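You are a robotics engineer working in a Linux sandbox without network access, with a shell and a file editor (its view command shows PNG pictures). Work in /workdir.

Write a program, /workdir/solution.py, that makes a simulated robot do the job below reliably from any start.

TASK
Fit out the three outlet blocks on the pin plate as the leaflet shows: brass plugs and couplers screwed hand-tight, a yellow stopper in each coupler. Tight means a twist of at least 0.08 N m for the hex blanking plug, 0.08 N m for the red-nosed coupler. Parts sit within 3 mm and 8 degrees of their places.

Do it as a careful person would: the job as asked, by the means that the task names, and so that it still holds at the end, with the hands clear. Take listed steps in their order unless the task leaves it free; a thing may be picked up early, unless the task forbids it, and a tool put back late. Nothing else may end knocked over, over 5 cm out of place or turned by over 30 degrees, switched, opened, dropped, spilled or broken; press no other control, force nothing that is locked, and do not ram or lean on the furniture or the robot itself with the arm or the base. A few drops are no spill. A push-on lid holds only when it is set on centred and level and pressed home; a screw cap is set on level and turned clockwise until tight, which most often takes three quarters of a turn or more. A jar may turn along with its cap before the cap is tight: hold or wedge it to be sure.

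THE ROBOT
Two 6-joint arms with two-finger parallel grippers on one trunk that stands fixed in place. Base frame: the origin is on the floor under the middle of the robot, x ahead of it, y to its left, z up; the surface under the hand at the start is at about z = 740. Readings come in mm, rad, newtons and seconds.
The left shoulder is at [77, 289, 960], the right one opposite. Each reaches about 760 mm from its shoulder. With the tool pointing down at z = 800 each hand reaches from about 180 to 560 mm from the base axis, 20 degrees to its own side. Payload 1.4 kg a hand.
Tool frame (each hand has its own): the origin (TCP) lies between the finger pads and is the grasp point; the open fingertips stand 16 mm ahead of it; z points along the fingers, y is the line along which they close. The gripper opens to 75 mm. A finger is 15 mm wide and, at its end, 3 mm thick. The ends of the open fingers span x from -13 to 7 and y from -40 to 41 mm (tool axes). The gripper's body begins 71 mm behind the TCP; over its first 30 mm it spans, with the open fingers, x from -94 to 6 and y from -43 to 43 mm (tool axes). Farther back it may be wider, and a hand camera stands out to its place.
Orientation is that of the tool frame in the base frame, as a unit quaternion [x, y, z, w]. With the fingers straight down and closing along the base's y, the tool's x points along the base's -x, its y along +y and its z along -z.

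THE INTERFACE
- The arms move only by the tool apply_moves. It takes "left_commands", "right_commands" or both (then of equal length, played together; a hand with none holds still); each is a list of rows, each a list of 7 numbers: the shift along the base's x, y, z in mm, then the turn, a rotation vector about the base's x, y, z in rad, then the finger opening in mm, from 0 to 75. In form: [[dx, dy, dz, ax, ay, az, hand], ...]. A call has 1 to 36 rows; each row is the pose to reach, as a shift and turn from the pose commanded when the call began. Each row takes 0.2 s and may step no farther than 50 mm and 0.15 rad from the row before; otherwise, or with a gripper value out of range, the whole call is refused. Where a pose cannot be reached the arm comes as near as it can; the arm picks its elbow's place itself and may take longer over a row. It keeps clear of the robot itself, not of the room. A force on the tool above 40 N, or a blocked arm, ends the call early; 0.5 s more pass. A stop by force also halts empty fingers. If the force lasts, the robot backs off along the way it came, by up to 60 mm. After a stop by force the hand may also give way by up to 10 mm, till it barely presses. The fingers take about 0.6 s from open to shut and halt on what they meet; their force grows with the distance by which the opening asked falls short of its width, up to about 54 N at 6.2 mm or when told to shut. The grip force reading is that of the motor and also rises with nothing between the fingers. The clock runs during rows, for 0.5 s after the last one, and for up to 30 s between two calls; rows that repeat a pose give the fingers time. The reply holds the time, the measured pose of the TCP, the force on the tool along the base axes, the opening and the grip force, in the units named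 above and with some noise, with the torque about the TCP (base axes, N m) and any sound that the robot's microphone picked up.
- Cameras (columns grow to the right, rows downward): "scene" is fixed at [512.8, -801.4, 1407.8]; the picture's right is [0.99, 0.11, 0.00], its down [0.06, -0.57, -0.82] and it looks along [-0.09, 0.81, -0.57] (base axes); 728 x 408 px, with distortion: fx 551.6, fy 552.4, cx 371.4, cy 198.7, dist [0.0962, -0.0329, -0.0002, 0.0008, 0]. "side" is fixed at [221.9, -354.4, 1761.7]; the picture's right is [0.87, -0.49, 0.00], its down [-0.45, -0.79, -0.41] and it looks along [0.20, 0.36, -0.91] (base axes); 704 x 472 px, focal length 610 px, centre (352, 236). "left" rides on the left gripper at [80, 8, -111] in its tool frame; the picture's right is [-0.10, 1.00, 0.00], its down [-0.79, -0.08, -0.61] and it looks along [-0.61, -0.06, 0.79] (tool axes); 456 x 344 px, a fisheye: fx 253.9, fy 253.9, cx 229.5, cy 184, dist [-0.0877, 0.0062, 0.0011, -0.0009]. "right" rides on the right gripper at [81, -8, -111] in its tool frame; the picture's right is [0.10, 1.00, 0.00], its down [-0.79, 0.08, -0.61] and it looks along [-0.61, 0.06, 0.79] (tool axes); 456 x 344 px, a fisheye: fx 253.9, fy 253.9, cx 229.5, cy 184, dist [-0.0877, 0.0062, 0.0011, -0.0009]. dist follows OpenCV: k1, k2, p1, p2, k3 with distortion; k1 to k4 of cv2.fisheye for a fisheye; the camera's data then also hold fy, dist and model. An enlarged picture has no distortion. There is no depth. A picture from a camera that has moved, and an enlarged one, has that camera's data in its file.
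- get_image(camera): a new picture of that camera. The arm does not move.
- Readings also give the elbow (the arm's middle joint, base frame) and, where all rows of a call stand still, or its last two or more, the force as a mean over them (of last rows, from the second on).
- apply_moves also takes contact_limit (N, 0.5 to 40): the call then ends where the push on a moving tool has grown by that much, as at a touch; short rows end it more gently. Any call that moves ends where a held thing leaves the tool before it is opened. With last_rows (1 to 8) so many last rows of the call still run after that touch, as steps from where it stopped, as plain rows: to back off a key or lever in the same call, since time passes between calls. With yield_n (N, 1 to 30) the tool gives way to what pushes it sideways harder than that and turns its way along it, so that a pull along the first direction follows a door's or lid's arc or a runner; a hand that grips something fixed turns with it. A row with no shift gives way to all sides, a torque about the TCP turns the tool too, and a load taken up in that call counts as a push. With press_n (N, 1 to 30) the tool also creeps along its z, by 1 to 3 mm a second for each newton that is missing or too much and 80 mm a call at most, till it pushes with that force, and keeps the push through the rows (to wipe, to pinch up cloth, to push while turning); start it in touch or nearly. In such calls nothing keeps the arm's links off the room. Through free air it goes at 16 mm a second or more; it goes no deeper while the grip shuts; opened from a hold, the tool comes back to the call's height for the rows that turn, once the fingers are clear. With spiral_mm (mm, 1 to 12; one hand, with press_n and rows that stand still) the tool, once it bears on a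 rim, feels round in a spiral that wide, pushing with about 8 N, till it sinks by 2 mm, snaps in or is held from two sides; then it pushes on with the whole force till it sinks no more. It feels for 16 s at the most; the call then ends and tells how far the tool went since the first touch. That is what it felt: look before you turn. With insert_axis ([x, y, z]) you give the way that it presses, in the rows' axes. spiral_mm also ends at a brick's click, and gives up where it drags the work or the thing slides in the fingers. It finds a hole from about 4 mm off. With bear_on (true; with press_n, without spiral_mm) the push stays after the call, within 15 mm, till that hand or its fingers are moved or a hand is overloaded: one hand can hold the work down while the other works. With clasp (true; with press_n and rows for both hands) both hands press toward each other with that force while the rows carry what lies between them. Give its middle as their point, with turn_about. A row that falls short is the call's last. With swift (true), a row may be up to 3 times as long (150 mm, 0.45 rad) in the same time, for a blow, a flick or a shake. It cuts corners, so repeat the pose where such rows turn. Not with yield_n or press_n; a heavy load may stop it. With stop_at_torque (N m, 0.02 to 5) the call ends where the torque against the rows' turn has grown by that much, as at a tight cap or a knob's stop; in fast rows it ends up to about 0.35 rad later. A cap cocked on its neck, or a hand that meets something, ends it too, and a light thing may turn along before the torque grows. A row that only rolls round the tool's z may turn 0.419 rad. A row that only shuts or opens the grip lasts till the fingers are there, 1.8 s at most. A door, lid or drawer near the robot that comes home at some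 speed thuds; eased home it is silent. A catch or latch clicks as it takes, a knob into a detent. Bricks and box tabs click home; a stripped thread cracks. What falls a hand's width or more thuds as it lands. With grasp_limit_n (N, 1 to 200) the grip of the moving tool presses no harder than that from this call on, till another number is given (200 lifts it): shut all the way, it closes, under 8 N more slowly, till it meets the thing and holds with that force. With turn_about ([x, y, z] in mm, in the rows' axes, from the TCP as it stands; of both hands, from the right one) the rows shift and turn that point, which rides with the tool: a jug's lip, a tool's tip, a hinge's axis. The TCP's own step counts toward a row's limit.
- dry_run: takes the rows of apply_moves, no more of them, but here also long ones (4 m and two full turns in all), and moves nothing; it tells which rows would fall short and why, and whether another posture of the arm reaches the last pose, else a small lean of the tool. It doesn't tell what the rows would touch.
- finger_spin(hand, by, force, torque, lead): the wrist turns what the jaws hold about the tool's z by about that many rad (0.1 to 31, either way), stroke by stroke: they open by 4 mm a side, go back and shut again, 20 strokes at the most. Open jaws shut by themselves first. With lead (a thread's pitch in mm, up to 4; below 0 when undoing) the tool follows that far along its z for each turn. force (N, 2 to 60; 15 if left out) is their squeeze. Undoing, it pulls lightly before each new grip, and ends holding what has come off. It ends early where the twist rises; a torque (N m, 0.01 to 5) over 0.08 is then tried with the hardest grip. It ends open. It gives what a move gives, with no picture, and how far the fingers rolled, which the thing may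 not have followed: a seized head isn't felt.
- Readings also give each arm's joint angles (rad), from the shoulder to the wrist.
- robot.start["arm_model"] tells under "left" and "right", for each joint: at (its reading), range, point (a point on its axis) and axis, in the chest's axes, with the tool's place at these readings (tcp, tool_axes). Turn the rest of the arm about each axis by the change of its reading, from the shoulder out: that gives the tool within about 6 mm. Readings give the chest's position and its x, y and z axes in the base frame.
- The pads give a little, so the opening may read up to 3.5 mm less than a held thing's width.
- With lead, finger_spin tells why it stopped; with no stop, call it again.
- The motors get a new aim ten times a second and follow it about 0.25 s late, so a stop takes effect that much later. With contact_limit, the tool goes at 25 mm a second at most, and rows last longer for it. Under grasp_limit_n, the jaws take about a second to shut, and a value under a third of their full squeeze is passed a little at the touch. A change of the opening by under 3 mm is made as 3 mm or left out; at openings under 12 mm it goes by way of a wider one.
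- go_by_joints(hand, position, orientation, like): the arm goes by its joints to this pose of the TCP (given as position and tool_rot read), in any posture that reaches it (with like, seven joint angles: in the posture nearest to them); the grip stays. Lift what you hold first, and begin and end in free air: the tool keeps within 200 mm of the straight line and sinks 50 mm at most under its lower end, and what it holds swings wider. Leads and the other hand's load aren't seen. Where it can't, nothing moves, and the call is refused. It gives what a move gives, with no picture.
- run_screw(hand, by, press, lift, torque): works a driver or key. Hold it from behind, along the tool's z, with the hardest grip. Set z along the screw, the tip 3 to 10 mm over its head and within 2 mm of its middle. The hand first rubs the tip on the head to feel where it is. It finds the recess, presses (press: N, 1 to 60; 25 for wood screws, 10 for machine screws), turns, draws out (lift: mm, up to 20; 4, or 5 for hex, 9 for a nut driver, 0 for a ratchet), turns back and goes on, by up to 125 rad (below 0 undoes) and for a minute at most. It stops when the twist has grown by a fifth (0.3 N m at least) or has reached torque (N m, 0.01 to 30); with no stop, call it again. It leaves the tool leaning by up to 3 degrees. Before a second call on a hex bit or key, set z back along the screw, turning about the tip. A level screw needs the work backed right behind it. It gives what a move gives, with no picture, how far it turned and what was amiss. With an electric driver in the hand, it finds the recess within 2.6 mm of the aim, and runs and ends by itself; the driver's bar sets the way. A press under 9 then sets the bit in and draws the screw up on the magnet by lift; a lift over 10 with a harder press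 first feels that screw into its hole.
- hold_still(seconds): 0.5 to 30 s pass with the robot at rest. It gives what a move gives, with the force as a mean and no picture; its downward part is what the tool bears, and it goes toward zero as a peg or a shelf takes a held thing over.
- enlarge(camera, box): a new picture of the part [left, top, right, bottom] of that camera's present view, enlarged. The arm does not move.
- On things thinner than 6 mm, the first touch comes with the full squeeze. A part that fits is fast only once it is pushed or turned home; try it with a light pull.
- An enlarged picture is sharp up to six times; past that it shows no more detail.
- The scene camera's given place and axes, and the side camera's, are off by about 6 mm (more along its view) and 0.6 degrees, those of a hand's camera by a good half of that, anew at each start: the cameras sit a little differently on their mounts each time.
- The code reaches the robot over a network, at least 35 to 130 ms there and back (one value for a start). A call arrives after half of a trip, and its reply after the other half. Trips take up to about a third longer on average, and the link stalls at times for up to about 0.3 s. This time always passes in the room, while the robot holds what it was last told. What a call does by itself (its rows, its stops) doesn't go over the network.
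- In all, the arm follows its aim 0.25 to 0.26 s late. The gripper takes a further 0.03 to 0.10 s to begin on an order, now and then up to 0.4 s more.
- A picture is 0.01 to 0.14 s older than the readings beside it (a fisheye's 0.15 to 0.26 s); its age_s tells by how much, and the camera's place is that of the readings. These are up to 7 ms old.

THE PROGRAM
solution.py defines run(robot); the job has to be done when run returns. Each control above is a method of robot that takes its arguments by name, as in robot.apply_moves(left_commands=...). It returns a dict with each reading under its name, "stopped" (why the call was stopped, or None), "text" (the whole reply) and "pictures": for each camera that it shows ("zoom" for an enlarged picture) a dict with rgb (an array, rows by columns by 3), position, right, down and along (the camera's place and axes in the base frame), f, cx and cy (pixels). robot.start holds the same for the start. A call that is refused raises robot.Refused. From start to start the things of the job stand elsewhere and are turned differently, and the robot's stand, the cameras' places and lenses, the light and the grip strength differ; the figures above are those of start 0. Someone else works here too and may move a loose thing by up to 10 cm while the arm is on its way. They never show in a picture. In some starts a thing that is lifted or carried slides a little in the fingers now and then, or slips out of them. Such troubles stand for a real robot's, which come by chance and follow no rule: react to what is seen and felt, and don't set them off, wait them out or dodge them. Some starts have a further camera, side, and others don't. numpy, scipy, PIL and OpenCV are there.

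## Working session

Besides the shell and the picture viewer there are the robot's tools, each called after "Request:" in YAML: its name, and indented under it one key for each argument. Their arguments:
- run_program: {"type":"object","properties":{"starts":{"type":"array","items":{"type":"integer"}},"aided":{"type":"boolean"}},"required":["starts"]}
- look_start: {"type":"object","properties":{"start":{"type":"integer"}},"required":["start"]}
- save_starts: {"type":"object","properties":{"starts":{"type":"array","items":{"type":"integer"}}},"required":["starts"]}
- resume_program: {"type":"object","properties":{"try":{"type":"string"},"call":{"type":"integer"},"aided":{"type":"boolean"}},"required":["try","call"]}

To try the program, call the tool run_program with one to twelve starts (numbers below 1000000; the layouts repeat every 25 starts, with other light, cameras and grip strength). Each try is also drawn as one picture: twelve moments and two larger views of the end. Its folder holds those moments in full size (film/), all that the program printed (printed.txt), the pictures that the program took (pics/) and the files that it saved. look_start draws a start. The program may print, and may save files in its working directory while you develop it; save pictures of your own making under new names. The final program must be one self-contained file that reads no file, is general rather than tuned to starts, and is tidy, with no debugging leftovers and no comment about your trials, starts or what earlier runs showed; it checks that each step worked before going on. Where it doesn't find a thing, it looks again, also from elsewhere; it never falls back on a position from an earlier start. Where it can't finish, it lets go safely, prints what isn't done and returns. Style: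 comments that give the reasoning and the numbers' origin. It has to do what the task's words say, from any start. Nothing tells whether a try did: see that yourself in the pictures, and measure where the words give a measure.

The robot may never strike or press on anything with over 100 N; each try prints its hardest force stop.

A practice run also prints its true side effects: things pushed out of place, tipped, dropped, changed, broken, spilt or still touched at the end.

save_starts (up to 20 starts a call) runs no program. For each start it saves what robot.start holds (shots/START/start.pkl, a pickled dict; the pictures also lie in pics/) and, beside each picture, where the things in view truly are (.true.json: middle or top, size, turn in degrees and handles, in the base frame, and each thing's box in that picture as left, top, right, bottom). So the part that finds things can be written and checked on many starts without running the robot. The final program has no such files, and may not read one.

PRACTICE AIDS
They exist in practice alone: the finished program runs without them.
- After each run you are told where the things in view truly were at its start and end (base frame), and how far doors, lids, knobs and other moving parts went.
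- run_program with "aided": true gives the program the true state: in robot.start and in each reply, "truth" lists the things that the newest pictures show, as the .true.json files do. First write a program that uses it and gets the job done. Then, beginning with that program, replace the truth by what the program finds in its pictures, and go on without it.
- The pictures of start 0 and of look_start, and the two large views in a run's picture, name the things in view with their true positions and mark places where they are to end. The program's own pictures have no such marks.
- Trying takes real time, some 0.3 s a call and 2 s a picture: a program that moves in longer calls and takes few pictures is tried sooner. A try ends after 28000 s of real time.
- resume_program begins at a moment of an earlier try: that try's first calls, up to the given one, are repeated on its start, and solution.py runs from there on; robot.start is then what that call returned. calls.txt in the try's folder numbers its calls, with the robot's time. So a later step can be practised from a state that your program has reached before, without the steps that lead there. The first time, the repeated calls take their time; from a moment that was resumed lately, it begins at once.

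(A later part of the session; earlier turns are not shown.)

```bash
cd /workdir && cat dev/src/60_job*
```

```text
# ---------------------------------------------------------------- the job

FLAT = np.pi / 3  # of a hexagon
PITCH = 1.33  # 19 threads to the inch
PROUD = 2.2  # a part may seem this much too high: the 3 mm allowed, less what a picture errs by


def screwed(home, angle, height):
    """A part's pose, turned clockwise from `home` and at a height over it."""
    return shifted(home @ pose(rot(-angle * Z)), height * Z)


class Job:
    def __init__(self, robot):
        self.arms = [Arm(robot, hand) for hand in SIDE]
        self.arms[0].partner, self.arms[1].partner = self.arms[::-1]
        self.arm = self.arms[0]  # the one at work; the other is parked
        self.scene = Scene()
        self.slots = [Slot(kind, seat) for kind in KINDS for seat in SEATS[::-1]]
        self.slot = self.slots[0]  # the one being filled
        self.goal = np.eye(4)  # the tool's pose at the work in hand
        self.lost_at = None  # where a thing was last, when it has gone

    # ---- getting about

    @staticmethod
    def parked(arm):
        return inverse(arm.side, pose(tool_turn(0), (250, 450 * arm.side, 1000)))

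    def get_bearings(self):
        """Each arm finds its fingers and the board from high up, where there is nothing to run into."""
        for arm in self.arms:
            arm.partner.swing(self.parked(arm.partner))
            self.arm, fingers = arm, False
            for x, y, yaw in ((330, 150, 0), (330, 220, -0.5), (370, 60, 0), (300, 40, -0.6), (400, 200, 0.4), (330, -30, 0.3)):
                arm.swing(inverse(arm.side, pose(tool_turn(yaw * arm.side), (x, y * arm.side, 960))))
                fingers = fingers or arm.find_fingers()
                if fingers and arm.find_board():
                    break
            else:
                raise Trouble("the board was not found")
        feet = blend(*(arm.mounting(arm.errors) for arm in self.arms), 0.5)
        self.scene.base = pose(rot(heading(feet[:3, 0]) * Z), feet[:3, 3] * [1, 1, 0])

    def travel(self, arm, q):
        """Takes an arm to joint angles, on the safest of some arches over the bench."""
        if arm is not self.arm:
            self.travel(self.arm, self.parked(self.arm))
            self.arm = arm
        start, relief = arm.q, Relief(self.scene)
        if arm.cargo:
            hull = apply(arm.held, arm.cargo.hull[::3])
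            body = np.r_[hand_points(arm.opening, arm.opening), np.c_[hull, np.full(len(hull), 4)]]
        else:
            arm.grip, body = OPEN, hand_points(arm.opening, OPEN)
        body[:, 3] += 8  # fast moves cut corners

        def arch(detour, share):
            share = np.asarray(share, float)[..., None]
            along = ramp(share, 0.1, 0.9) if detour.any() else share
            return shifted(arm.tool_at(start + along * (q - start)), ramp(0.5 - np.abs(share - 0.5), 0, 0.2) * detour)

        def cost(detour):
            tools = arch(detour, np.linspace(0, 1, 31)[1:-1])
            room = joint_room(arm.joints_for(tools)).min() - min(joint_room(start), joint_room(q), 0.03)
            return np.sqrt((relief.danger(tools, body) ** 2).mean()) + 100 * (room < -0.01) + distance(detour) / 1000

        detour = min(lattice([0, -40, -90, 40], [0], [0, 30, 70, 120]), key=cost)
        log('    travel', arm.hand, detour, cost(detour))  #D
        arm.sweep(lambda share: arm.joints_for(arch(detour, share)), 25 if arm.cargo else 34)

    def approach(self, arm, tool):
        self.goal = tool
        self.travel(arm, arm.joints_for(self.scene.above(tool, HOVER)))

    def withdraw(self):
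        tool = self.arm.tool
        rise = min(self.goal[2, 3] + HOVER - tool[2, 3], HOVER)
        if rise > 12:
            self.arm.line(*(self.scene.above(tool, height) for height in np.linspace(12, rise, 3)), speed=10)

    # ---- looking

    def zoom(self, point, radius):
        picture = self.arm.masked(self.arm.enlarged(point, radius))
        picture.clear &= ~self.scene.behind_deck(picture.eye[:3, 3], picture.at_height(picture.grid(), TABLE_TOP))
        return picture

    def look(self):
        """Corrects the arm's pose by a wide picture. Gives the picture if that worked."""
        picture = self.arm.masked(self.arm.picture())
        return picture if self.arm.locate([picture], self.scene.landmarks) else None

    def scan(self, picture, tried):
        """Takes a closer look at whatever stands out in a wide picture, unless it is known or its place was `tried`."""
        eye, points = picture.eye[:3, 3], picture.at_height(picture.grid(), BOARD_TOP + 10)
        usable = (cv2.erode(picture.clear, None, iterations=6) > 0) & within(points, WORK_AREA) & (distance(points, eye) < 380)
        usable &= ~self.scene.behind_deck(eye, points - 6 * self.scene.base[:3, 0])
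        blue = cv2.GaussianBlur(picture.tints()[BLUE] * picture.clear, (0, 0), 3)
        # In such pictures a block's inlet gives 0.3 or more of blue, and the faintest part, a plug on wood, 0.1 of jumble.
        for kinds, strength, least, radius in ((KINDS[:1], blue, 0.15, 115), (KINDS[1:], picture.jumble(4), 0.08, 60)):
            for u, v in peaks(strength, least):
                point = points[v, u]
                if (not usable[v, u] or any(distance(point, place) < 10 for place in tried)
                        or any(thing.covers(eye, 2 * point - eye, 7) for thing in self.scene.things)):
                    continue
                zoom = self.zoom(point, radius)
                keep('scan', self.arm, zoom, at=point)  #D
                for kind in kinds:
                    likeness, T = recognise(zoom, kind, point)
                    if likeness > 0.12: log('    scan', likeness, describe(kind, T))  #D
                    if likeness > kind.sure and within(apply(T, kind.centre), WORK_AREA):
                        self.scene.add(Thing(kind, T, likeness))
                tried += [point] * (BLOCK not in kinds)

    def vantages(self, cells):
        """Safe poses from which to look over the bench: their arms, joint angles, cameras' places and the cells they show."""
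        x, y, yaw, lean = lattice(np.arange(-150, 151, 75), np.arange(-320, 321, 80), np.arange(-90, 91, 30) * DEG,
                                  np.arange(-0.5, 0.6, 0.25)).T
        relief, views = Relief(self.scene), []
        for arm in self.arms:
            # The camera's view is free of the fingers at 15 degrees to the tool's z; 270 mm away, a part is 20 pixels wide.
            tools = placed(tool_turn(yaw, lean), arm.mount[:3, 3] + 270 * rot(-15 * DEG * Y)[:, 2], np.c_[x, y, BOARD_TOP + 0 * x])
            q, eyes, lens = arm.joints_for(tools), tools @ arm.mount, arm.masked(Picture(arm.lens, np.eye(4)))
            good = (joint_room(q) > 0.15) & (relief.danger(tools, hand_points(OPEN, OPEN) + [0, 0, 0, 20]) < 0.1)
            q, eyes, lens.clear = q[good], eyes[good], cv2.erode(lens.clear, None, iterations=20)
            sights = cells - eyes[:, None, :3, 3]
            shown = (lens.sees(lens.pixels(sights @ eyes[:, :3, :3])) & (distance(sights) < 350) & (unit(sights)[..., 2] < -0.65)
                     & ~self.scene.behind_deck(eyes[:, None, :3, 3], cells - 15 * self.scene.base[:3, 0]))
            views += zip([arm] * len(q), q, eyes[:, :3, 3], shown)
        return [np.array(column) for column in zip(*views)]

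    def go_to_best(self, arms, joints, worth):
        """Goes to the vantage that is worth most for the way there, and gives its number."""
        best = (worth / (3 + np.where(arms == self.arm, np.abs(joints - self.arm.q).max(1), 4))).argmax()
        self.travel(arms[best], joints[best])
        return best

    def search(self, near=None):
        """Looks over the bench, or round `near`, and goes on for a while if a thing is missing. Gives the pictures."""
        cells = lattice(np.arange(-190, 191, 38), np.arange(-380, 381, 38), [BOARD_TOP])
        arms, joints, eyes, shown = self.vantages(cells)
        sights = unit(cells - eyes[:, None])
        unseen = shown.any(0) & (True if near is None else distance(cells[:, :2], near[:2]) < 110)
        worth, enough = shown * (0.02 + unseen), 0.1 * unseen.sum()
        pictures, tried = [], []
        for look in range(24):
            i = self.go_to_best(arms, joints, worth.sum(1))
            log('  view', arms[i].hand, eyes[i], 'gain', worth[i].sum(), 'unseen', unseen.sum())  #D
            picture = self.look()
            located = picture is not None
            if located:
                self.scan(picture, tried)
                pictures.append(picture)
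                unseen &= ~shown[i]
            if unseen.sum() <= enough and (not self.scene.missing() or look >= 11 and self.scene.loose(self.slot.kind)):
                break
            # What was seen is worth little more, and nothing from the same side. Every so often all is tried anew.
            same_side = ramp(distance(sights, sights[i]), 0.6, 0.1)
            worth *= 1 - shown[i] * (0.85 * located + (1 - 0.85 * located) * same_side)
            tried *= look % 8 < 7
        log('  search over, missing', [kind.name for kind in self.scene.missing()])  #D
        return pictures

    def lose(self, thing, why="is no longer where it was"):
        """Forgets a thing, so that it is sought anew."""
        self.scene.things.remove(thing)
        self.lost_at = thing.centre
        return Trouble(f"a {thing.kind.name} {why}")

    def find_again(self, thing, afresh):
        """Looks closely at a thing under the hand. `afresh` allows that it has been moved or lies otherwise."""
        located = self.look()
        zoom = self.zoom(thing.centre, thing.kind.size + (30 if afresh else 12))
        results = [follow_up(zoom, thing.kind, thing.pose, 14 if afresh else 7)]
        if afresh:
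            results.append(recognise(zoom, thing.kind, thing.centre))
        likeness, T = max(results, key=lambda result: result[0])
        keep('again', self.arm, zoom, kind=thing.kind.name, was=thing.pose, found=T, likeness=likeness)  #D
        log('    again', [round(result[0], 2) for result in results], describe(thing.kind, T), 'moved', apply(T, thing.kind.centre) - thing.centre)  #D
        # A thing that is where it was expected needs less proof.
        if likeness < thing.kind.sure * (0.7 if distance(apply(T, thing.kind.centre), thing.centre) < 5 else 1):
            raise self.lose(thing)
        if not located:  # too little of the bench is in view, so the thing itself is the landmark
            seen = apply(T, thing.kind.centre)
            self.arm.correct(seen, thing.centre)
            T = shifted(T, thing.centre - seen)
        thing.pose, thing.likeness = T, likeness

    def gauge(self, zoom=None):
        """Measures how the held thing sits in the fingers: afresh, or as a slight correction in the given picture."""
        arm, kind = self.arm, self.arm.cargo
        if arm.opening < EMPTY:
            raise Trouble(f"the {kind.name} has slipped out")
        picture = zoom or self.zoom(apply(arm.tool @ arm.held, kind.centre), kind.size + 14)
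        eye, picture.eye = picture.eye, arm.mount
        results = []
        # It can slide and turn only between the pads. A change has to look clearly better than none.
        for T, play in ((arm.held, 0.5), (track(picture, kind, arm.held, 4 if zoom else 10, [0.07 * Y]), 2)):
            T = refine(picture, kind, T, play * np.diag([1, 0.4, 1]), play * np.diag([0.01, 0.02, 0.01]))
            results.append((likeness(picture, kind, T) - 0.02 * play, T))
        score, T = max(results, key=lambda result: result[0])
        log('    gauge', [round(result[0], 2) for result in results], 'shift', apply(T, kind.centre) - apply(arm.held, kind.centre), 'turn', np.degrees(rotvec(T[:3, :3] @ arm.held[:3, :3].T)), 'pinch', apply(inv(T), PINCH), 'w', arm.opening, describe(kind, arm.tool @ T))  #D
        picture.eye = eye
        if score > 0.4 * kind.sure:
            arm.held = T
        keep('gauge', arm, picture)  #D

    def holds_well(self):
        """The pads give by up to 3.5 mm, and a hexagon is 3 mm wider over its corners."""
        return abs(self.arm.opening - grip_width(self.arm.cargo, self.arm.held)) < 4.5

    def check_hold(self):
        if not self.holds_well():
            raise Trouble(f"the fingers have no proper hold of the {self.arm.cargo.name}")

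    # ---- taking and leaving

    def grasp(self, thing, tool, held):
        """Comes down on a thing, with a last look on the way, and grips it."""
        arm, kind, above = self.arm, thing.kind, self.scene.above
        arm.grip = grip_opening(kind, held)
        arm.line(above(tool, HOVER - 10), above(tool, CLOSE))
        if thing.fitted or self.scene.behind_deck((arm.tool @ arm.mount)[:3, 3], apply(thing.pose, kind.hull)).mean() > 0.2:
            self.look()
        else:
            pinch, before = apply(inv(held), PINCH), thing.pose
            self.find_again(thing, afresh=False)
            tool = shifted(tool, apply(thing.pose, pinch) - apply(before, pinch))
        arm.line(above(tool, 12), tool, speed=6)
        log('    at grasp', apply(inv(arm.tool) @ tool, PINCH) - PINCH)  #D
        arm.set_grip(0, kind.squeeze)
        log('    shut', apply(inv(arm.tool) @ tool, PINCH) - PINCH, 'w', arm.opening)  #D
        arm.cargo, arm.held = kind, shifted(held, (apply(inv(arm.tool) @ tool, PINCH) - PINCH) * [1, 0, 1])

    def pick(self, plan, thing):
        kind = plan.kind
        cost, arm, tool, held = plan.pick(self.scene, thing)
        for _ in range(4):
            log('  pick', arm.hand, 'cost', cost, describe(kind, thing.pose), angles(tool), 'pinch', apply(inv(held), PINCH), 'axis', held[:3, 2])  #D
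            if cost > HOPELESS:
                raise self.lose(thing, "seems to leave no room for the fingers")
            self.approach(arm, tool)
            self.find_again(thing, afresh=True)
            cost, arm, tool, held = plan.pick(self.scene, thing, near=tool)
            change = gap(arm.tool, self.scene.above(tool, HOVER))
            if arm is self.arm and distance(change[:3]) < 25 and distance(change[3:]) < 0.35 and cost < HOPELESS:
                break
        else:
            raise self.lose(thing, "looks different from every side")
        log('  take', 'cost', cost, angles(tool), 'pinch', apply(inv(held), PINCH), 'axis', held[:3, 2])  #D
        self.grasp(thing, tool, held)
        self.scene.things.remove(thing)
        self.check_hold()
        self.withdraw()
        self.gauge()
        self.scene.misses = []

    def let_go(self):
        """Opens the fingers and takes the hand away."""
        arm = self.arm
        kind, arm.cargo = arm.cargo, None
        arm.set_grip(min(max(grip_opening(kind, arm.held), arm.opening + 8), OPEN))
        self.withdraw()
        arm.set_grip(OPEN)

    def put_down(self, tool):
        arm, kind = self.arm, self.arm.cargo
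        centre = apply(tool @ arm.held, kind.centre)
        self.approach(arm, tool)
        self.look()
        self.gauge()
        rest = grounded(kind, (tool @ arm.held)[:3, :3], np.r_[centre[:2], ground(centre)])
        tool = rest @ inv(arm.held)
        log('  put', describe(kind, rest), angles(tool))  #D
        arm.line(self.scene.above(tool, 14))
        self.look()
        arm.line(tool, speed=4)
        arm.bear(arm.joints_for(tool), -2.5 * Z)
        log('    down', (arm.tool - tool)[:3, 3], np.degrees(gap(tool, arm.tool)[3:]))  #D
        arm.bear(arm.q, 0 * Z)
        thing = Thing(kind, levelled(kind, arm.tool @ arm.held), 1)
        thing.may_stay = True
        self.scene.things.append(thing)
        self.let_go()
        self.find_again(thing, afresh=True)

    # ---- fitting

    def register(self, slot):
        """Measures the held thing and its slot in one picture, so that the camera's errors cancel. Gives how far the
        thing's underside is from the slot's mouth."""
        arm, stack = self.arm, slot.stack(self.scene)
        arm.shaken()
        zoom = self.zoom((apply(slot.seat, BLOCK.HEIGHT * Z) + 2 * slot.mouth) / 3, 55 if stack else 85)
        self.gauge(zoom)
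        arm.locate([zoom] if stack else [arm.masked(arm.picture()), zoom], lambda eye: self.scene.landmarks(eye, stack))
        log('    register', (arm.tool @ arm.held)[:3, 3] - slot.mouth, 'tilt', np.degrees((arm.tool @ arm.held)[:2, 2]), 'yaw', np.degrees(heading((arm.tool @ arm.held)[:3, 0])))  #D
        return (arm.tool @ arm.held)[:3, 3] - slot.mouth

    def seek(self, slot, home):
        """Brings the held thing into the slot's mouth.

        The joints stick and have play, so the hand cannot be set to within the millimetre that this needs. Instead
        the thing is stood on the rim and pushed, harder and harder, towards the middle, till it drops in.
        """
        arm = self.arm
        entry = 2 if slot.threaded else slot.depth / 2  # a thread drops by its chamfer's depth

        def joints(depth):
            return arm.joints_for(shifted(home, (slot.depth - depth) * Z) @ inv(arm.held))

        arm.line(arm.tool_at(joints(1)), speed=4)
        arm.bear(joints(1), -3.5 * Z)
        for _ in range(6):
            off = self.register(slot)
            if off[2] < -entry and distance(off[:2]) < 2.5:
                return
            way = unit(-off * [1, 1, 0])
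            for push in (1, 1.5, 2, 2.6, 3.2, 4.2):
                arm.bear(joints(2), push * way - 3.5 * Z)
                off = (arm.tool @ arm.held)[:3, 3] - slot.mouth
                log('      slide', push, off)  #D
                if off[2] < -entry or off @ way > 1.5:
                    break
            arm.bear(arm.q, -3.5 * Z)
        raise Trouble(f"{slot} did not go in")

    def insert(self, slot, tool):
        """Takes the held thing to its slot and sets it in. Gives its pose when home."""
        arm, home = self.arm, tool @ self.arm.held
        log('  fit', slot, arm.hand, angles(tool))  #D
        self.approach(arm, tool)
        self.look()
        self.gauge()
        self.check_hold()
        arm.line(shifted(home, (slot.depth + 12) * Z) @ inv(arm.held), speed=10)
        self.look()
        self.register(slot)
        self.seek(slot, home)
        slot.thing = Thing(slot.kind, shifted(home, (slot.depth - 3) * Z), 1, fitted=True)
        self.scene.add(slot.thing)
        return home

    def retake(self, plan):
        """Grips a part that is in its slot already. Gives its pose when home."""
        thing = plan.slot.thing
        arm, held, home = plan.retake()
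        angle = -heading((inv(home) @ thing.pose)[:3, 0]) % FLAT
        thing.pose = screwed(home, angle, thing.pose[2, 3] - home[2, 3])
        log('  retake', arm.hand, angles(thing.pose @ inv(held)))  #D
        self.approach(arm, thing.pose @ inv(held))
        self.look()
        self.grasp(thing, thing.pose @ inv(held), held)
        self.check_hold()
        return home

    def screw(self, slot, home):
        """Turns the held part down, stroke by stroke, till it has withstood the hand in two grips running."""
        arm, kind, thing, stroke = self.arm, self.arm.cargo, slot.thing, STROKE * 2 * np.pi / len(SPINS)
        withstood = 0

        def path(start, end, pace):
            angles = np.linspace(start, end, int(abs(end - start) / pace) + 2)[1:]
            return [arm.joints_for(screwed(home, angle, height) @ inv(arm.held)) for angle in angles]

        def angle_of(T):
            return wrap(-heading((inv(home) @ T)[:3, 0]) - stroke / 2) + stroke / 2

        angle, height = angle_of(thing.pose), max(thing.pose[2, 3] - home[2, 3], 0)
        for count in range(18):
            # The last strokes are slow, for the stop acts a quarter of a second late.
            free = arm.follow(path(angle, stroke, 0.13 if height > 1.5 else 0.08), -3 * Z, rest=1, stop_at_torque=0.2)
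            reached = stroke if free else angle_of(arm.tool @ arm.held)
            height = max(height - PITCH * (reached - angle) / (2 * np.pi), 0)
            log('    stroke', count, free, np.degrees([angle, reached]), 'height', height, (arm.tool @ arm.held - home)[:3, 3], 'w', arm.opening, 'T', arm.reply[arm.hand + '_ft_torque'] * np.array(10), 'lag', np.degrees(arm.aim - arm.q))  #D
            thing.pose = screwed(home, reached, height)
            withstood = 0 if free else 1 + withstood * (reached - angle < 0.6)
            if withstood == 2:
                return
            # A new grip, a whole number of the hexagon's flats back.
            angle = (reached + 0.1) % FLAT - 0.1
            arm.follow(path(reached, reached, 1), rest=0)
            arm.set_grip(grip_opening(kind, arm.held))
            arm.follow(path(reached, angle, 0.14))
            arm.set_grip(0, kind.squeeze)
            self.check_hold()
        raise Trouble(f"{slot} did not get tight")

    def press(self, slot, home):
        """Pushes the held thing down, harder and harder, till it is home."""
        arm = self.arm
        for force in (8, 16, 25):
            arm.bear(arm.joints_for(home @ inv(arm.held)), -force * Z)
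            if self.register(slot)[2] < 1 - slot.depth:
                break
        arm.bear(arm.q, 0 * Z)

    def inspect(self, slot):
        """Looks from the side at what has been put into a slot, to see how far it has gone in."""
        thing, kind, stack = slot.thing, slot.kind, slot.stack(self.scene)
        arms, joints, eyes, shown = self.vantages(np.array([thing.centre, slot.seat[:3, 3]]))
        hidden = sum(other.covers(thing.centre, eyes, 8) for other in self.scene.things if other not in [thing, *stack])
        worth = shown.all(1) * (hidden == 0) * ramp(distance(unit(thing.centre - eyes)[:, :2]), 0.3, 0.65)
        for _ in range(2):
            i = self.go_to_best(arms, joints, worth)
            self.look()
            zoom = self.zoom((thing.centre + apply(slot.seat, BLOCK.HEIGHT * Z)) / 2, 65)
            if stack:
                self.arm.locate([zoom], lambda eye: self.scene.landmarks(eye, stack))
            likeness, T = follow_in(zoom, kind, shifted(thing.pose, (slot.home[2, 3] + 2 - thing.pose[2, 3]) * Z))
            off = apply(T, kind.centre) - apply(slot.home, kind.centre)
            keep('fitted', self.arm, zoom, kind=kind.name, found=T, likeness=likeness)  #D
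            log('  inspect', likeness, off, 'slant', distance(unit(thing.centre - eyes[i])[:2]), describe(kind, T))  #D
            if likeness > 0.6 * kind.sure and distance(off[:2]) < 2.5 and T[2, 2] > np.cos(6 * DEG):
                thing.home = off[2] < PROUD
                thing.pose = screwed(slot.home, -heading(T[:3, 0]) * slot.threaded, 0 if thing.home else off[2])
                return
            worth *= distance(eyes, eyes[i]) > 120
        slot.thing, slot.driven = None, False
        raise self.lose(thing)

    # ---- the steps in their order

    def foreseen(self, slot):
        """The scene with all that is to be fitted before a slot."""
        earlier = self.slots[:self.slots.index(slot)]
        return self.scene.supposing(added=[Thing(other.kind, other.home, 1, fitted=True) for other in earlier if not other.thing])

    def last_slot(self, kind):
        return [slot for slot in self.slots if slot.kind is kind][-1]

    def plan(self, kind):
        slot = self.slot if kind is self.slot.kind else self.last_slot(kind)
        return Plan(self.foreseen(slot), self.arms, slot)

    def choose(self, plan):
        """The thing to pick next: the easiest for the slot, unless another has to be moved first."""
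        scene, kind, loose = self.scene, self.slot.kind, self.scene.loose(*KINDS)

        def cost(thing, scene=scene):
            return min(plan(thing.kind).pick(scene, thing)[0], 4 * HOPELESS)

        # Some places behind the plate are in reach only with the hand leaning low over it, and so only while it is bare.
        for thing in loose:
            thing.may_stay = (thing.may_stay or thing.centre[0] < PLATE[1]
                              or cost(thing, self.foreseen(self.last_slot(thing.kind)).supposing(gone=loose))
                              < cost(thing, scene.supposing(gone=loose)) + 5)
        wanted = plan(kind).strays or [thing for thing in loose if not thing.may_stay] or scene.loose(kind)
        costs = {thing: cost(thing) for thing in wanted}
        thing = min(wanted, key=lambda thing: costs[thing] - 3 * thing.likeness)
        if costs[thing] > HOPELESS / 2:
            neighbours = [other for other in loose if other is not thing and distance(other.centre, thing.centre) < 120]
            if neighbours and cost(thing, scene.supposing(gone=neighbours)) < costs[thing] - 8:
                log('  neighbours of', describe(thing.kind, thing.pose), costs[thing])  #D
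                return min(neighbours, key=lambda other: cost(thing, scene.supposing(gone=[other])) + cost(other) / 4
                           + distance(other.centre, thing.centre) / 20)
        return thing

    def advance(self, may_fit):
        """Does what has to be done next for the slot."""
        slot, plan = self.slot, functools.cache(self.plan)
        if slot.thing:
            self.inspect(slot)
            slot.done = slot.thing.home and (slot.driven or not slot.threaded)
            if slot.done:
                return
            if slot.driven:
                slot.driven = False
                raise Trouble("it stands proud")
            home = self.retake(plan(slot.kind))
            if slot.thing.pose[2, 3] > slot.mouth[2] - 1:
                self.seek(slot, home)
        else:
            if not self.arm.cargo:
                if self.lost_at is not None or not self.scene.loose(slot.kind):
                    near, self.lost_at = self.lost_at, None
                    self.search(near)
                if not self.scene.loose(slot.kind):
                    raise Trouble(f"no {slot.kind.name} is to be found")
                thing = self.choose(plan)
                self.pick(plan(thing.kind), thing)
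            tool, fits = plan(self.arm.cargo).release(self.arm, may_fit and self.arm.cargo is slot.kind)
            if not fits:
                return self.put_down(tool)
            home = self.insert(slot, tool)
        self.screw(slot, home) if slot.threaded else self.press(slot, home)
        slot.driven = True
        self.let_go()

    def recover(self):
        """Gets the hand clear after a step that failed. It keeps only a thing that it has lifted."""
        arm = self.arm
        arm.shaken()
        self.scene.misses.append(self.goal)
        if arm.cargo and not self.slot.thing:
            arm.set_grip(0, arm.cargo.squeeze)
            if arm.opening > EMPTY and (self.holds_well() or arm.tool[2, 3] > self.goal[2, 3] + 15):
                return self.withdraw()
            self.lost_at = apply(arm.tool @ arm.held, arm.cargo.centre)
        self.let_go() if arm.cargo else self.withdraw()

    def fill(self, slot):
        """Works at a slot till it is done or too much has gone wrong. A thing that twice failed to go in is gripped anew."""
        self.slot, troubles, in_this_grip, troubled = slot, 0, 0, False
        for _ in range(30):
            try:
                if troubled:
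                    self.recover()
                if slot.done or troubles >= 8:
                    return
                troubled, in_this_grip = False, in_this_grip * bool(self.arm.cargo)
                self.advance(may_fit=in_this_grip < 2)
            except Trouble as trouble:
                log('TROUBLE', trouble)  #D
                print(f"With {slot}: {trouble}.")
                troubles, in_this_grip, troubled = troubles + 1, in_this_grip + 1, True

    def survey(self):
        self.get_bearings()
        pictures = self.search()
        self.scene.find_deck(pictures)
        self.scene.find_leaflet(pictures)
        for thing in self.scene.things: log('  have', thing.likeness, describe(thing.kind, thing.pose))  #D

    def assemble(self):
        for slot in self.slots:
            if slot.done: continue  #D
            if all(other.done for other in self.slots if other.seat is slot.seat and other.kind in slot.bearers):
                checkpoint(self, 'slot%d' % self.slots.index(slot))  #D
                log('SLOT', self.slots.index(slot), slot)  #D
                self.fill(slot)
        # A stopper that is still in its place at the end shows that all under it is, too.
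        for slot in self.slots[:-1]:
            if slot.kind is STOPPER and slot.done:
                slot.done = False
                self.fill(slot)

    def retire(self):
        """Leaves the hands empty and clear."""
        if self.arm.cargo:
            self.put_down(self.plan(self.arm.cargo).release(self.arm, may_fit=False)[0])
        self.travel(self.arm, self.parked(self.arm))


def run(robot):
    robot = Spy(robot)  #D
    job = Job(robot)
    try:
        job.survey()
        job.assemble()
        job.retire()
    except Trouble as trouble:
        print(f"Stopped: {trouble}.")
    for slot in job.slots:
        if not slot.done:
            print(f"Not done: {slot}.")
    log('END')  #D
```

```bash
cd /workdir && cat dev/src/40_arm.py dev/src/37_finding.py
```

```text
# ---------------------------------------------------------------- an arm

OPEN, EMPTY = 75.0, 5.0  # the fingers' openings: the widest, and one at which they hold nothing
PINCH = np.array([0.0, 0, 11])  # things are gripped 5 mm from the fingertips, as most of them lie low
# A finger's sections from tip to root: z, x from, x to, thickness (tool axes).
FINGER = np.array([[16, -6, 6.3, 3], [-10, -30, 6.3, 7], [-33, -51, 6.3, 15], [-44, -66, 6.3, 19], [-54, -95, 6.3, 22],
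                   [-71, -95, 6.3, 22]])
BODY = lattice([-94, 7], [-45, 45], [-60, -101])


def finger_points(opening, side, grow=0.0):
    return np.array([[x, side * (opening / 2 + y), z + grow] for z, x0, x1, thick in FINGER
                     for x in (x0 - grow, x1 + grow) for y in (-grow, thick + grow)])


def fingertip_edges(opening):
    """The fingertips' outline as the hand camera sees it: the pad's slant and end, the tip and the back."""
    rows = []
    for side in (-1, 1):
        corners = np.array([[-21, 0, -1.6], [-6, 0, 14.4], [5.8, 0, 14.4], [5.8, 1.2, 14.4], [6.2, 1.6, 14.9],
                            [6.2, 2.7, 14.9], [6.3, 3.25, 12.4], [6.3, 6.6, -7.6]])
        corners = (corners + opening / 2 * Y) * [1, side, 1]
        for i, outwards, spacing in ((0, -side * Y, 1.5), (1, -side * Y, 1), (2, Z + X, 0.25), (4, Z + X, 0.25),
                                     (6, side * Y, 1.2)):
            rows.append(line_edges(corners[i], corners[i + 1], outwards, spacing))
    return np.concatenate(rows)


def with_midpoints(points):
    """A convex body's corners and points between them, since a fisheye bends its edges."""
    return ((points[:, None] + points[None]) / 2).reshape(-1, 3)


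def grown(kind, by):
    return kind.hull + by * unit(kind.hull - kind.centre)


class Arm:
    """Moves one arm in the board's frame.

    The readings are the motors'. A Kalman filter, fed by the hand camera's pictures of the bench, keeps what
    separates them from the truth: an offset per joint, the place of the arm's foot, and a rest that belongs to
    the present posture and fades as the arm moves on.
    """

    DOUBT = np.r_[np.array([2, 3, 4, 4, 3, 3]) * DEG, 30, 30, 20, 0.7 * DEG, 0.7 * DEG, 3 * DEG]
    REST = np.r_[1.0, 1.0, 0.7, 0.25 * DEG, 0.25 * DEG, 0.2 * DEG]
    UPSET = np.diag(np.r_[DOUBT / 4, REST] ** 2)  # in a posture unlike all earlier ones, it can be this much farther off
    FRICTION = np.array([0.15, 0.60, 0.35, 0.30, 0.30, 0.35]) * DEG  # it leaves each joint this far behind its aim
    STIFFNESS = np.array([80, 80, 80, 10, 10, 10])  # N m for each rad that a joint is short of its aim

    def __init__(self, robot, hand):
        self.robot, self.hand, self.side = robot, hand, SIDE[hand]
        self.q = None
        self.read(robot.start)
        self.lens = robot.start["pictures"][hand]
        axes = Rotation.from_matrix(np.c_[self.lens["right"], self.lens["down"], self.lens["along"]]).as_matrix()
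        self.mount = inv(forward(self.side, self.q)) @ pose(axes, self.lens["position"])
        self.foot = np.eye(4)
        self.errors = np.zeros(18)
        self.doubt = np.diag(np.r_[self.DOUBT, self.REST] ** 2)
        self.aim, self.grip = self.q.copy(), OPEN
        self.way, self.sweeps = np.zeros(6), 1  # how each joint moved last; the long moves since the aim was lost
        self.partner = None
        self.cargo, self.held = None, None  # the kind of thing in the fingers, and its pose in the tool's frame

    def call(self, control, **arguments):
        try:
            return getattr(self.robot, control)(**arguments)
        except self.robot.Refused as refusal:
            raise Trouble(f"the robot refused: {refusal}")

    # ---- where it is

    def read(self, reply):
        last = self.q
        turn = Rotation.from_quat(reply[self.hand + "_tool_rot"]).as_matrix()
        self.q = inverse(self.side, pose(turn, reply[self.hand + "_position"]))
        self.opening = reply[self.hand + "_grip_width"]
        self.reply = reply  #D
        if last is not None:
            kept = np.exp(-np.abs(self.q - last).sum() / 0.8 - 0.03)
            fade = np.r_[np.ones(12), np.full(6, kept)]
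            self.errors *= fade
            self.doubt = self.doubt * np.outer(fade, fade) + np.diag(np.r_[np.zeros(12), (1 - kept ** 2) * self.REST ** 2])

    def shaken(self):
        """Contact takes up the play in the joints, by millimetres that no reading shows."""
        self.doubt[12:, 12:] += np.diag((2.5 * self.REST) ** 2)

    def mounting(self, errors):
        pivot = pose(p=shoulder(self.side))
        return self.foot @ pivot @ step(errors[6:12]) @ inv(pivot)

    def tool_at(self, q, errors=None):
        errors = self.errors if errors is None else errors
        return self.mounting(errors) @ forward(self.side, q + errors[:6]) @ step(errors[12:])

    @property
    def tool(self):
        return self.tool_at(self.q)

    def joints_for(self, T):
        return inverse(self.side, inv(self.mounting(self.errors)) @ T @ inv(step(self.errors[12:]))) - self.errors[:6]

    # ---- looking

    def picture(self):
        return Picture(self.call("get_image", camera=self.hand)["pictures"][self.hand], self.tool @ self.mount)

    def enlarged(self, point, radius):
        """An enlarged picture of a ball round a point."""
        wide = Picture(self.lens, self.tool @ self.mount)
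        centre = wide.project(point)
        if not wide.sees(centre):
            raise Trouble("a place to be looked at is out of view")
        half = max(radius * wide.scale(point), 38)  # a smaller box would be enlarged beyond sharpness
        box = np.r_[np.maximum(centre - half, 0), np.minimum(centre + half, wide.size)].round().astype(int).tolist()
        return Picture(self.call("enlarge", camera=self.hand, box=box)["pictures"]["zoom"], wide.eye)

    def masked(self, picture):
        for body in (BODY, finger_points(self.opening, 1, 2), finger_points(self.opening, -1, 2)):
            picture.hide(apply(inv(self.mount), with_midpoints(body)))
        return picture

    def locate(self, pictures, outline=bench_edges):
        """Corrects the tool's pose, and the pictures' with it, by known edges in them."""
        eye = self.tool @ self.mount
        J = slopes(lambda errors: gap(eye, self.tool_at(self.q, errors) @ self.mount), self.errors, np.full(18, 1e-4))[1]
        # The bench is fitted in the expected camera's frame, so its motion there is the camera's, reversed.
        for picture in pictures:
            picture.eye = np.eye(4)
            if self.cargo:
                picture.hide(apply(inv(self.mount) @ self.held, grown(self.cargo, 1.5)))

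        def attempt(doubt):
            prior = J @ doubt @ J.T
            pixels = 3 * np.sqrt(np.trace(prior[:3, :3]) + 200 ** 2 * np.trace(prior[3:, 3:])) * pictures[0].focal[0] / 200
            reaches = [reach for reach in (30, 24, 18, 10) if reach < 1.3 * pixels] + [6, 4, 3]
            return doubt, prior, Fit(pictures, lambda point: moved_edges(inv(eye), outline(apply(eye, point))), np.eye(4),
                                     np.linalg.cholesky(prior), reaches)

        doubt, prior, fit = attempt(self.doubt)
        if fit.share < 0.6:
            bolder = attempt(self.doubt + self.UPSET)
            if bolder[2].count > 1.2 * fit.count:
                log('      bolder', fit.count, fit.share)  #D
                doubt, prior, fit = bolder
        good = fit.share > 0.4 and fit.count * fit.share > 16
        before = self.tool  #D
        if good:
            gain = doubt @ J.T @ np.linalg.inv(prior)
            self.errors = self.errors + gain @ gap(fit.pose, np.eye(4))
            self.doubt = doubt - gain @ (prior - fit.spread) @ gain.T + np.diag(np.r_[np.zeros(12), self.REST / 6] ** 2)
        for picture in pictures:
            picture.eye = self.tool @ self.mount
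        log('      locate', self.hand, good, fit.count, fit.share, 'surprise', fit.surprise, 'moved', apply(self.tool, PINCH) - apply(before, PINCH))  #D
        keep('locate', self, pictures[0], ok=good)  #D
        return good

    def correct(self, seen, known):
        """Corrects the tool's pose by a single point that is seen off its known place."""
        own = apply(inv(self.tool), seen)
        J = slopes(lambda errors: apply(self.tool_at(self.q, errors), own), self.errors, np.full(18, 1e-4))[1]
        doubt = self.doubt + self.UPSET
        change = doubt @ J.T @ np.linalg.solve(J @ doubt @ J.T, known - seen)
        self.errors, self.doubt = self.errors + change, self.doubt + np.outer(change, change)

    def find_fingers(self):
        """Corrects the camera's place on the hand by where the open fingertips show."""
        mount = self.mount
        for picture, doubt, reaches in ((self.picture(), 4, (16, 12, 8, 5, 3, 2)),
                                        (self.enlarged(apply(self.tool, 5 * Z), 55), 1, (5, 3, 3))):
            picture.eye = mount
            fit = Fit([picture], lambda _: fingertip_edges(self.opening), np.eye(4), doubt * np.eye(6)[:, :3], reaches)
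            log('  fingers', fit.count, fit.share, fit.pose[:3, 3])  #D
            if fit.share < 0.5:
                return False
            mount = inv(fit.pose) @ mount
        self.mount = mount
        return True

    def find_board(self):
        picture = self.masked(self.picture())
        eyes = [inv(board) @ picture.eye for board in board_guesses(picture)]
        picture.eye = np.eye(4)
        # A camera that is 6 degrees off still looks at the board, so the doubt is a turn about it as well as a shift.
        fits = [(Fit([picture], lambda point: moved_edges(inv(eye), bench_edges(apply(eye, point))), np.eye(4),
                     np.diag(np.r_[20, 20, 20, np.full(3, 4 * DEG)]), (30, 24, 18, 12, 8, 5, 3, 3)), eye) for eye in eyes]
        log('  board', [(fit.count, round(fit.share, 2)) for fit, eye in fits])  #D
        fits = [(fit, eye) for fit, eye in fits if fit.count >= 120 and fit.share > 0.5]
        if not fits:
            return False
        fit, eye = max(fits, key=lambda pair: pair[0].count)
        # First the foot is set so that the tool is roughly right; the filter then shares out what is left.
        tool, read = eye @ inv(self.mount @ fit.pose), forward(self.side, self.q)
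        turn = rot(heading((tool[:3, :3] @ read[:3, :3].T)[:, 0]) * Z)
        self.foot = pose(turn, (tool[:3, 3] - turn @ read[:3, 3]) * [1, 1, 0])
        self.errors, self.doubt = np.zeros(18), np.diag(np.r_[self.DOUBT, self.REST] ** 2)
        for _ in range(4):
            now = self.tool
            J = slopes(lambda errors: gap(now, self.tool_at(self.q, errors)), self.errors, np.full(18, 1e-4))[1]
            gain = self.doubt @ J.T @ np.linalg.inv(J @ self.doubt @ J.T)
            self.errors = gain @ (gap(now, tool) + J @ self.errors)
        self.doubt = self.doubt - 0.995 * gain @ J @ self.doubt
        return self.locate([picture])

    # ---- moving

    def strain(self, q, force, point):
        """How far the aims must lead the joints for a point of the tool to exert a force."""
        J = slopes(lambda q: apply(self.tool_at(q), point), q, np.full(6, 1e-4))[1]
        return J.T @ force / 1000 / self.STIFFNESS

    def send(self, aims, **options):
        """Plays joint aims as rows. Gives whether they ran to their end; a stop that was not asked for is trouble."""
        steps = [self.aim]
        for aim in np.clip(aims, JOINT_LOW - 0.04, JOINT_HIGH + 0.04):
            x = gap(forward(self.side, steps[-1]), forward(self.side, aim))
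            count = int(max(distance(x[:3]) / 46, distance(x[3:]) / 0.14)) + 1
            steps += list(np.linspace(steps[-1], aim, count + 1)[1:])
        for first in range(1, len(steps), 36):
            start = forward(self.side, self.aim)
            rows = [[*(T[:3, 3] - start[:3, 3]), *rotvec(T[:3, :3] @ start[:3, :3].T), self.grip]
                    for T in forward(self.side, np.array(steps[first:first + 36]))]
            reply = self.call("apply_moves", **{self.hand + "_commands": np.round(rows, 5).tolist()}, **options)
            self.read(reply)
            self.aim = steps[first:first + 36][-1]
            heard(self, reply)  #D
            if reply["stopped"] is not None or "out of reach" in reply["text"]:
                self.aim, self.sweeps = self.q.copy(), 1
                if reply["stopped"] is not None:  # the robot then aims both arms at where they are
                    self.partner.read(reply)
                    self.partner.aim = self.partner.q.copy()
                if "stop_at_torque" not in options or reply["stopped"] is None:
                    raise Trouble(f"the arm stopped: {reply['stopped'] or 'out of reach'}")
                return False
        return True

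    def follow(self, path, force=0 * Z, rest=2, **options):
        """Runs through joint angles, each joint led by what friction and load keep it behind, and by what makes
        the held thing's underside exert a force."""
        aims, last = [], self.q
        for q in path:
            self.way = np.where(np.abs(q - last) > 0.02 * DEG, np.sign(q - last), self.way)
            aims.append(q + self.way * self.FRICTION)
            if self.cargo:
                aims[-1] += self.strain(q, force + self.cargo.weight * Z, self.held[:3, 3])
            last = q
        return self.send(aims + aims[-1:] * rest, **options)

    def paced(self, path_at, speed):
        """Samples a path of joint angles over 0..1 into rows, easing in and out. Speed is in mm a row."""
        shares = np.linspace(0, 1, 25)
        poses = forward(self.side, np.array([path_at(share) for share in shares]))
        gaps = np.array([gap(a, b) for a, b in zip(poses, poses[1:])])
        lengths = np.r_[0, np.cumsum(np.maximum(distance(gaps[:, :3]), 330 * distance(gaps[:, 3:])) + 1e-6)]
        t = np.linspace(0, 1, int(np.ceil(1.3 * lengths[-1] / speed)) + 2)[1:]
        eased = t - 0.3 * np.sin(2 * np.pi * t) / (2 * np.pi)
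        return [path_at(share) for share in np.interp(eased * lengths[-1], lengths, shares)]

    def sweep(self, path_at, speed=34):
        """A long move through free air. On average it falls short by as much as the robot's aim differs from ours."""
        self.follow(self.paced(path_at, speed))
        self.sweeps = min(self.sweeps + 1, 6)
        log('      swept', self.hand, 'q', np.degrees(self.q).round(), 'short', np.degrees(path_at(1) - self.q), 't', self.reply['time_s'])  #D
        self.aim = self.aim - (path_at(1) - self.q) / self.sweeps

    def swing(self, q):
        start = self.q
        self.sweep(lambda share: start + share * (q - start))

    def line(self, *poses, speed=15):
        """Goes straight from pose to pose."""
        poses = (self.tool, *poses)

        def path_at(share):
            leg = min(int(share * (len(poses) - 1)), len(poses) - 2)
            return self.joints_for(blend(poses[leg], poses[leg + 1], share * (len(poses) - 1) - leg))
        self.follow(self.paced(path_at, speed))

    def bear(self, q, force):
        """Aims at joint angles such that the held thing's underside exerts a force there."""
        aim = q + self.strain(q, force + self.cargo.weight * Z, self.held[:3, 3])
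        self.send([*np.linspace(self.aim, aim, 4)[1:], aim])

    def set_grip(self, opening, force=200):
        self.grip = opening
        self.send([self.aim] * 2, grasp_limit_n=force)


# ---------------------------------------------------------------- finding things

COARSE, FINE = 1.5, 3.0  # pixels per mm at which things are sought and judged
TINT_WEIGHTS = np.array([0.10, 0.10, 0.15, 0.15, 0.15])


def template(patch, kind, T):
    """What a thing at T should show in a patch: for each point its cue (see `cues`), its pixel and its weight."""
    seen_from = inv(patch.eye) @ T
    eye = inv(seen_from)[:3, 3]
    pixels, normals = across(patch, moved_edges(seen_from, kind.outline(eye)))
    ways = np.round(heading(normals) * WAYS / np.pi).astype(int) % WAYS
    points, tints = kind.marks(eye)
    marks = patch.pixels(apply(seen_from, points))
    edge_weights, mark_weights = patch.sees(pixels), patch.sees(marks)
    edge_weights = edge_weights / max(edge_weights.sum(), 0.6 * len(pixels))
    mark_weights = mark_weights * (TINT_WEIGHTS / np.maximum(np.bincount(tints, mark_weights, 5), 5))[tints]
    return np.r_[ways, WAYS + tints], np.r_[pixels, marks], np.r_[edge_weights, mark_weights].astype(np.float32)


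def cues(patch, slack):
    """Maps of edges and tints. A tint that is missing counts against a thing."""
    tints = [cv2.GaussianBlur(cv2.dilate(tint, None, iterations=slack), (0, 0), 0.7) for tint in patch.tints()]
    return np.concatenate([patch.streaks(slack), 2 * np.array(tints) - 1 - (np.arange(5) <= BRASS)[:, None, None]], dtype=np.float32)


def slide(picture, kind, guesses, reach):
    """Slides the template of each guessed pose over the picture by up to `reach` mm. Gives (score, pose), best first."""
    centres = np.array([apply(T, kind.centre) for T in guesses])
    patch = picture.facing(centres.mean(0), distance(centres, centres.mean(0)).max() + kind.size + reach + 4, COARSE)
    steps = int(reach * COARSE)
    windows = np.lib.stride_tricks.sliding_window_view(cues(patch, 1), (2 * steps + 1,) * 2, (1, 2))
    results = []
    for T, centre in zip(guesses, centres):
        cue, pixels, weights = template(patch, kind, T)
        u, v = np.clip(np.round(pixels).astype(int) - steps, 0, windows.shape[1] - 1).T
        scores = np.tensordot(weights, windows[cue, v, u], 1)
        shift = np.array(np.unravel_index(scores.argmax(), scores.shape)[::-1]) - steps
        results.append((scores.max(), shifted(T, patch.eye[:3, :2] @ shift / patch.scale(centre))))
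    return sorted(results, key=lambda result: -result[0])


def likeness(picture, kind, T):
    """How well a thing at T explains the picture."""
    patch = picture.facing(apply(T, kind.centre), kind.size + 3, FINE)
    cue, pixels, weights = template(patch, kind, T)
    u, v = np.clip(np.round(pixels).astype(int), 0, patch.size - 1).T
    return float(weights @ cues(patch, 1)[cue, v, u])


def refine(picture, kind, T, shifts, turns):
    """Fits the edges of a thing near T. It may shift by about these vectors and turn by these about its centre."""
    shifts, turns = np.array(shifts) @ T[:3, :3], np.array(turns) @ T[:3, :3]
    freedom = np.r_[np.c_[shifts, 0 * shifts], np.c_[np.cross(kind.centre, turns), turns]].T
    patch = picture.facing(apply(T, kind.centre), kind.size + 8, 4)
    return Fit([patch], kind.outline, T, freedom, (6, 4, 3, 3)).pose


def track(picture, kind, T, reach, turns):
    """The best template within `reach` mm of T and about three times these turns from it."""
    for share in (2, 1):
        vectors = share * lattice(*[(0, -1, 1)] * len(turns)) @ np.array(turns)
        T = slide(picture, kind, [turned(T, vector, apply(T, kind.centre)) for vector in vectors], reach)[0][1]
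        reach = 3
    return T


def settle(kind, T, sight):
    """Moves a thing along the line of sight, which is where a picture leaves it in doubt, till it rests on the bench."""
    slides = np.arange(-24, 24, 0.4)
    points = apply(T, kind.hull) + slides[:, None, None] * sight
    gaps = (points[..., 2] - ground(points, 3.5)).min(1)
    return shifted(T, slides[(gaps ** 2 + (slides / 4) ** 2).argmin()] * sight)


def downhill(kind, T):
    """The way down a step of the bench that a long thing at T may lean over, else zero."""
    ways = ring(round_about(16))
    heights = ground(apply(T, kind.centre) + 0.8 * kind.size * ways)
    return unit((heights.mean() - heights) @ ways) * (np.ptp(heights) > 4 and kind.size > max(20, kind.length * abs(T[2, 2])))


def follow_up(picture, kind, T, reach):
    """The likeness and the pose of a thing that rests on the bench within `reach` mm of T, and turned much like it."""
    sight = unit(apply(T, kind.centre) - picture.eye[:3, 3])
    leaning = bool(0.1 < abs(T[2, 2]) < 0.99)  # then at any angle; else it is level
    tilt = 0.06 if leaning else 0.025
    T = track(picture, kind, T, reach, [1.2 / kind.size * Z] + leaning * [0.05 * unit(np.cross(Z, T[:3, 2]))])
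    T = settle(kind, refine(picture, kind, T, [X, Y, Z, 8 * sight], [tilt * X, tilt * Y, 0.1 * Z]), sight)
    T = refine(picture, kind, T, [X, Y, Z], [tilt * X / 2, tilt * Y / 2, 0.05 * Z])
    return likeness(picture, kind, T), T


def follow_in(picture, kind, T):
    """The likeness and the pose of a thing that stands on the upright through T, a little higher or lower."""
    sight = unit(apply(T, kind.centre) - picture.eye[:3, 3])
    found = refine(picture, kind, track(picture, kind, T, 6, [1.2 / kind.size * Z]), [X, Y, Z], [0.02 * X, 0.02 * Y, 0.1 * Z])
    off = apply(found, kind.centre) - apply(T, kind.centre)
    return likeness(picture, kind, found), shifted(found, -sight * (off[:2] @ sight[:2]) / (sight[:2] @ sight[:2]))


def identify(picture, kind, pixel):
    """The likeness and the pose of the best thing of this kind whose anchor shows near a pixel."""
    sight, level = picture.rays(pixel), ground(picture.at_height(pixel, BOARD_TOP + 10))

    def resting(R):
        return placed(R, kind.anchor, picture.at_height(pixel, level - ((kind.hull - kind.anchor) @ R[2]).min()))

    guesses = [resting(R) for R in kind.postures(12 * round(kind.size / 8))]
    for T in guesses[:]:
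        down = downhill(kind, T)
        if down.any():
            guesses += [resting(rot(np.cross(Z, down) * tilt) @ T[:3, :3]) for tilt in (15 * DEG, 29 * DEG)]
    tried, results = [], []
    for score, T in (ranking := slide(picture, kind, guesses, 11)):
        if len(tried) < 5 and score > ranking[0][0] - 0.15 and all(distance(T[:3, :3].ravel(), R.ravel()) > 0.3 for R in tried):
            tried.append(T[:3, :3])
            results.append(follow_up(picture, kind, T, 4))
    return max(results, key=lambda result: result[0])


def peaks(strength, least):
    """The pixels of a map's summits, the highest first."""
    v, u = np.nonzero((strength == cv2.dilate(strength, np.ones((15, 15)))) & (strength > least))
    return np.c_[u, v][np.argsort(-strength[v, u])]


def recognise(picture, kind, point):
    """The likeness and the pose of the best thing of this kind that has some part near a point."""
    pixel = picture.project(point)
    if kind is not PLUG:  # whose brass is the colour of wood
        patch = picture.facing(point, kind.size + 12, FINE)
        tinted = cv2.GaussianBlur(patch.tints()[kind.tint] * patch.clear, (0, 0), 4 * FINE)
        if tinted.max() < 0.04:
            return -1, None
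        pixel = picture.project(patch.at_height(peaks(tinted, 0)[0], point[2]))
    return identify(picture, kind, pixel)
```

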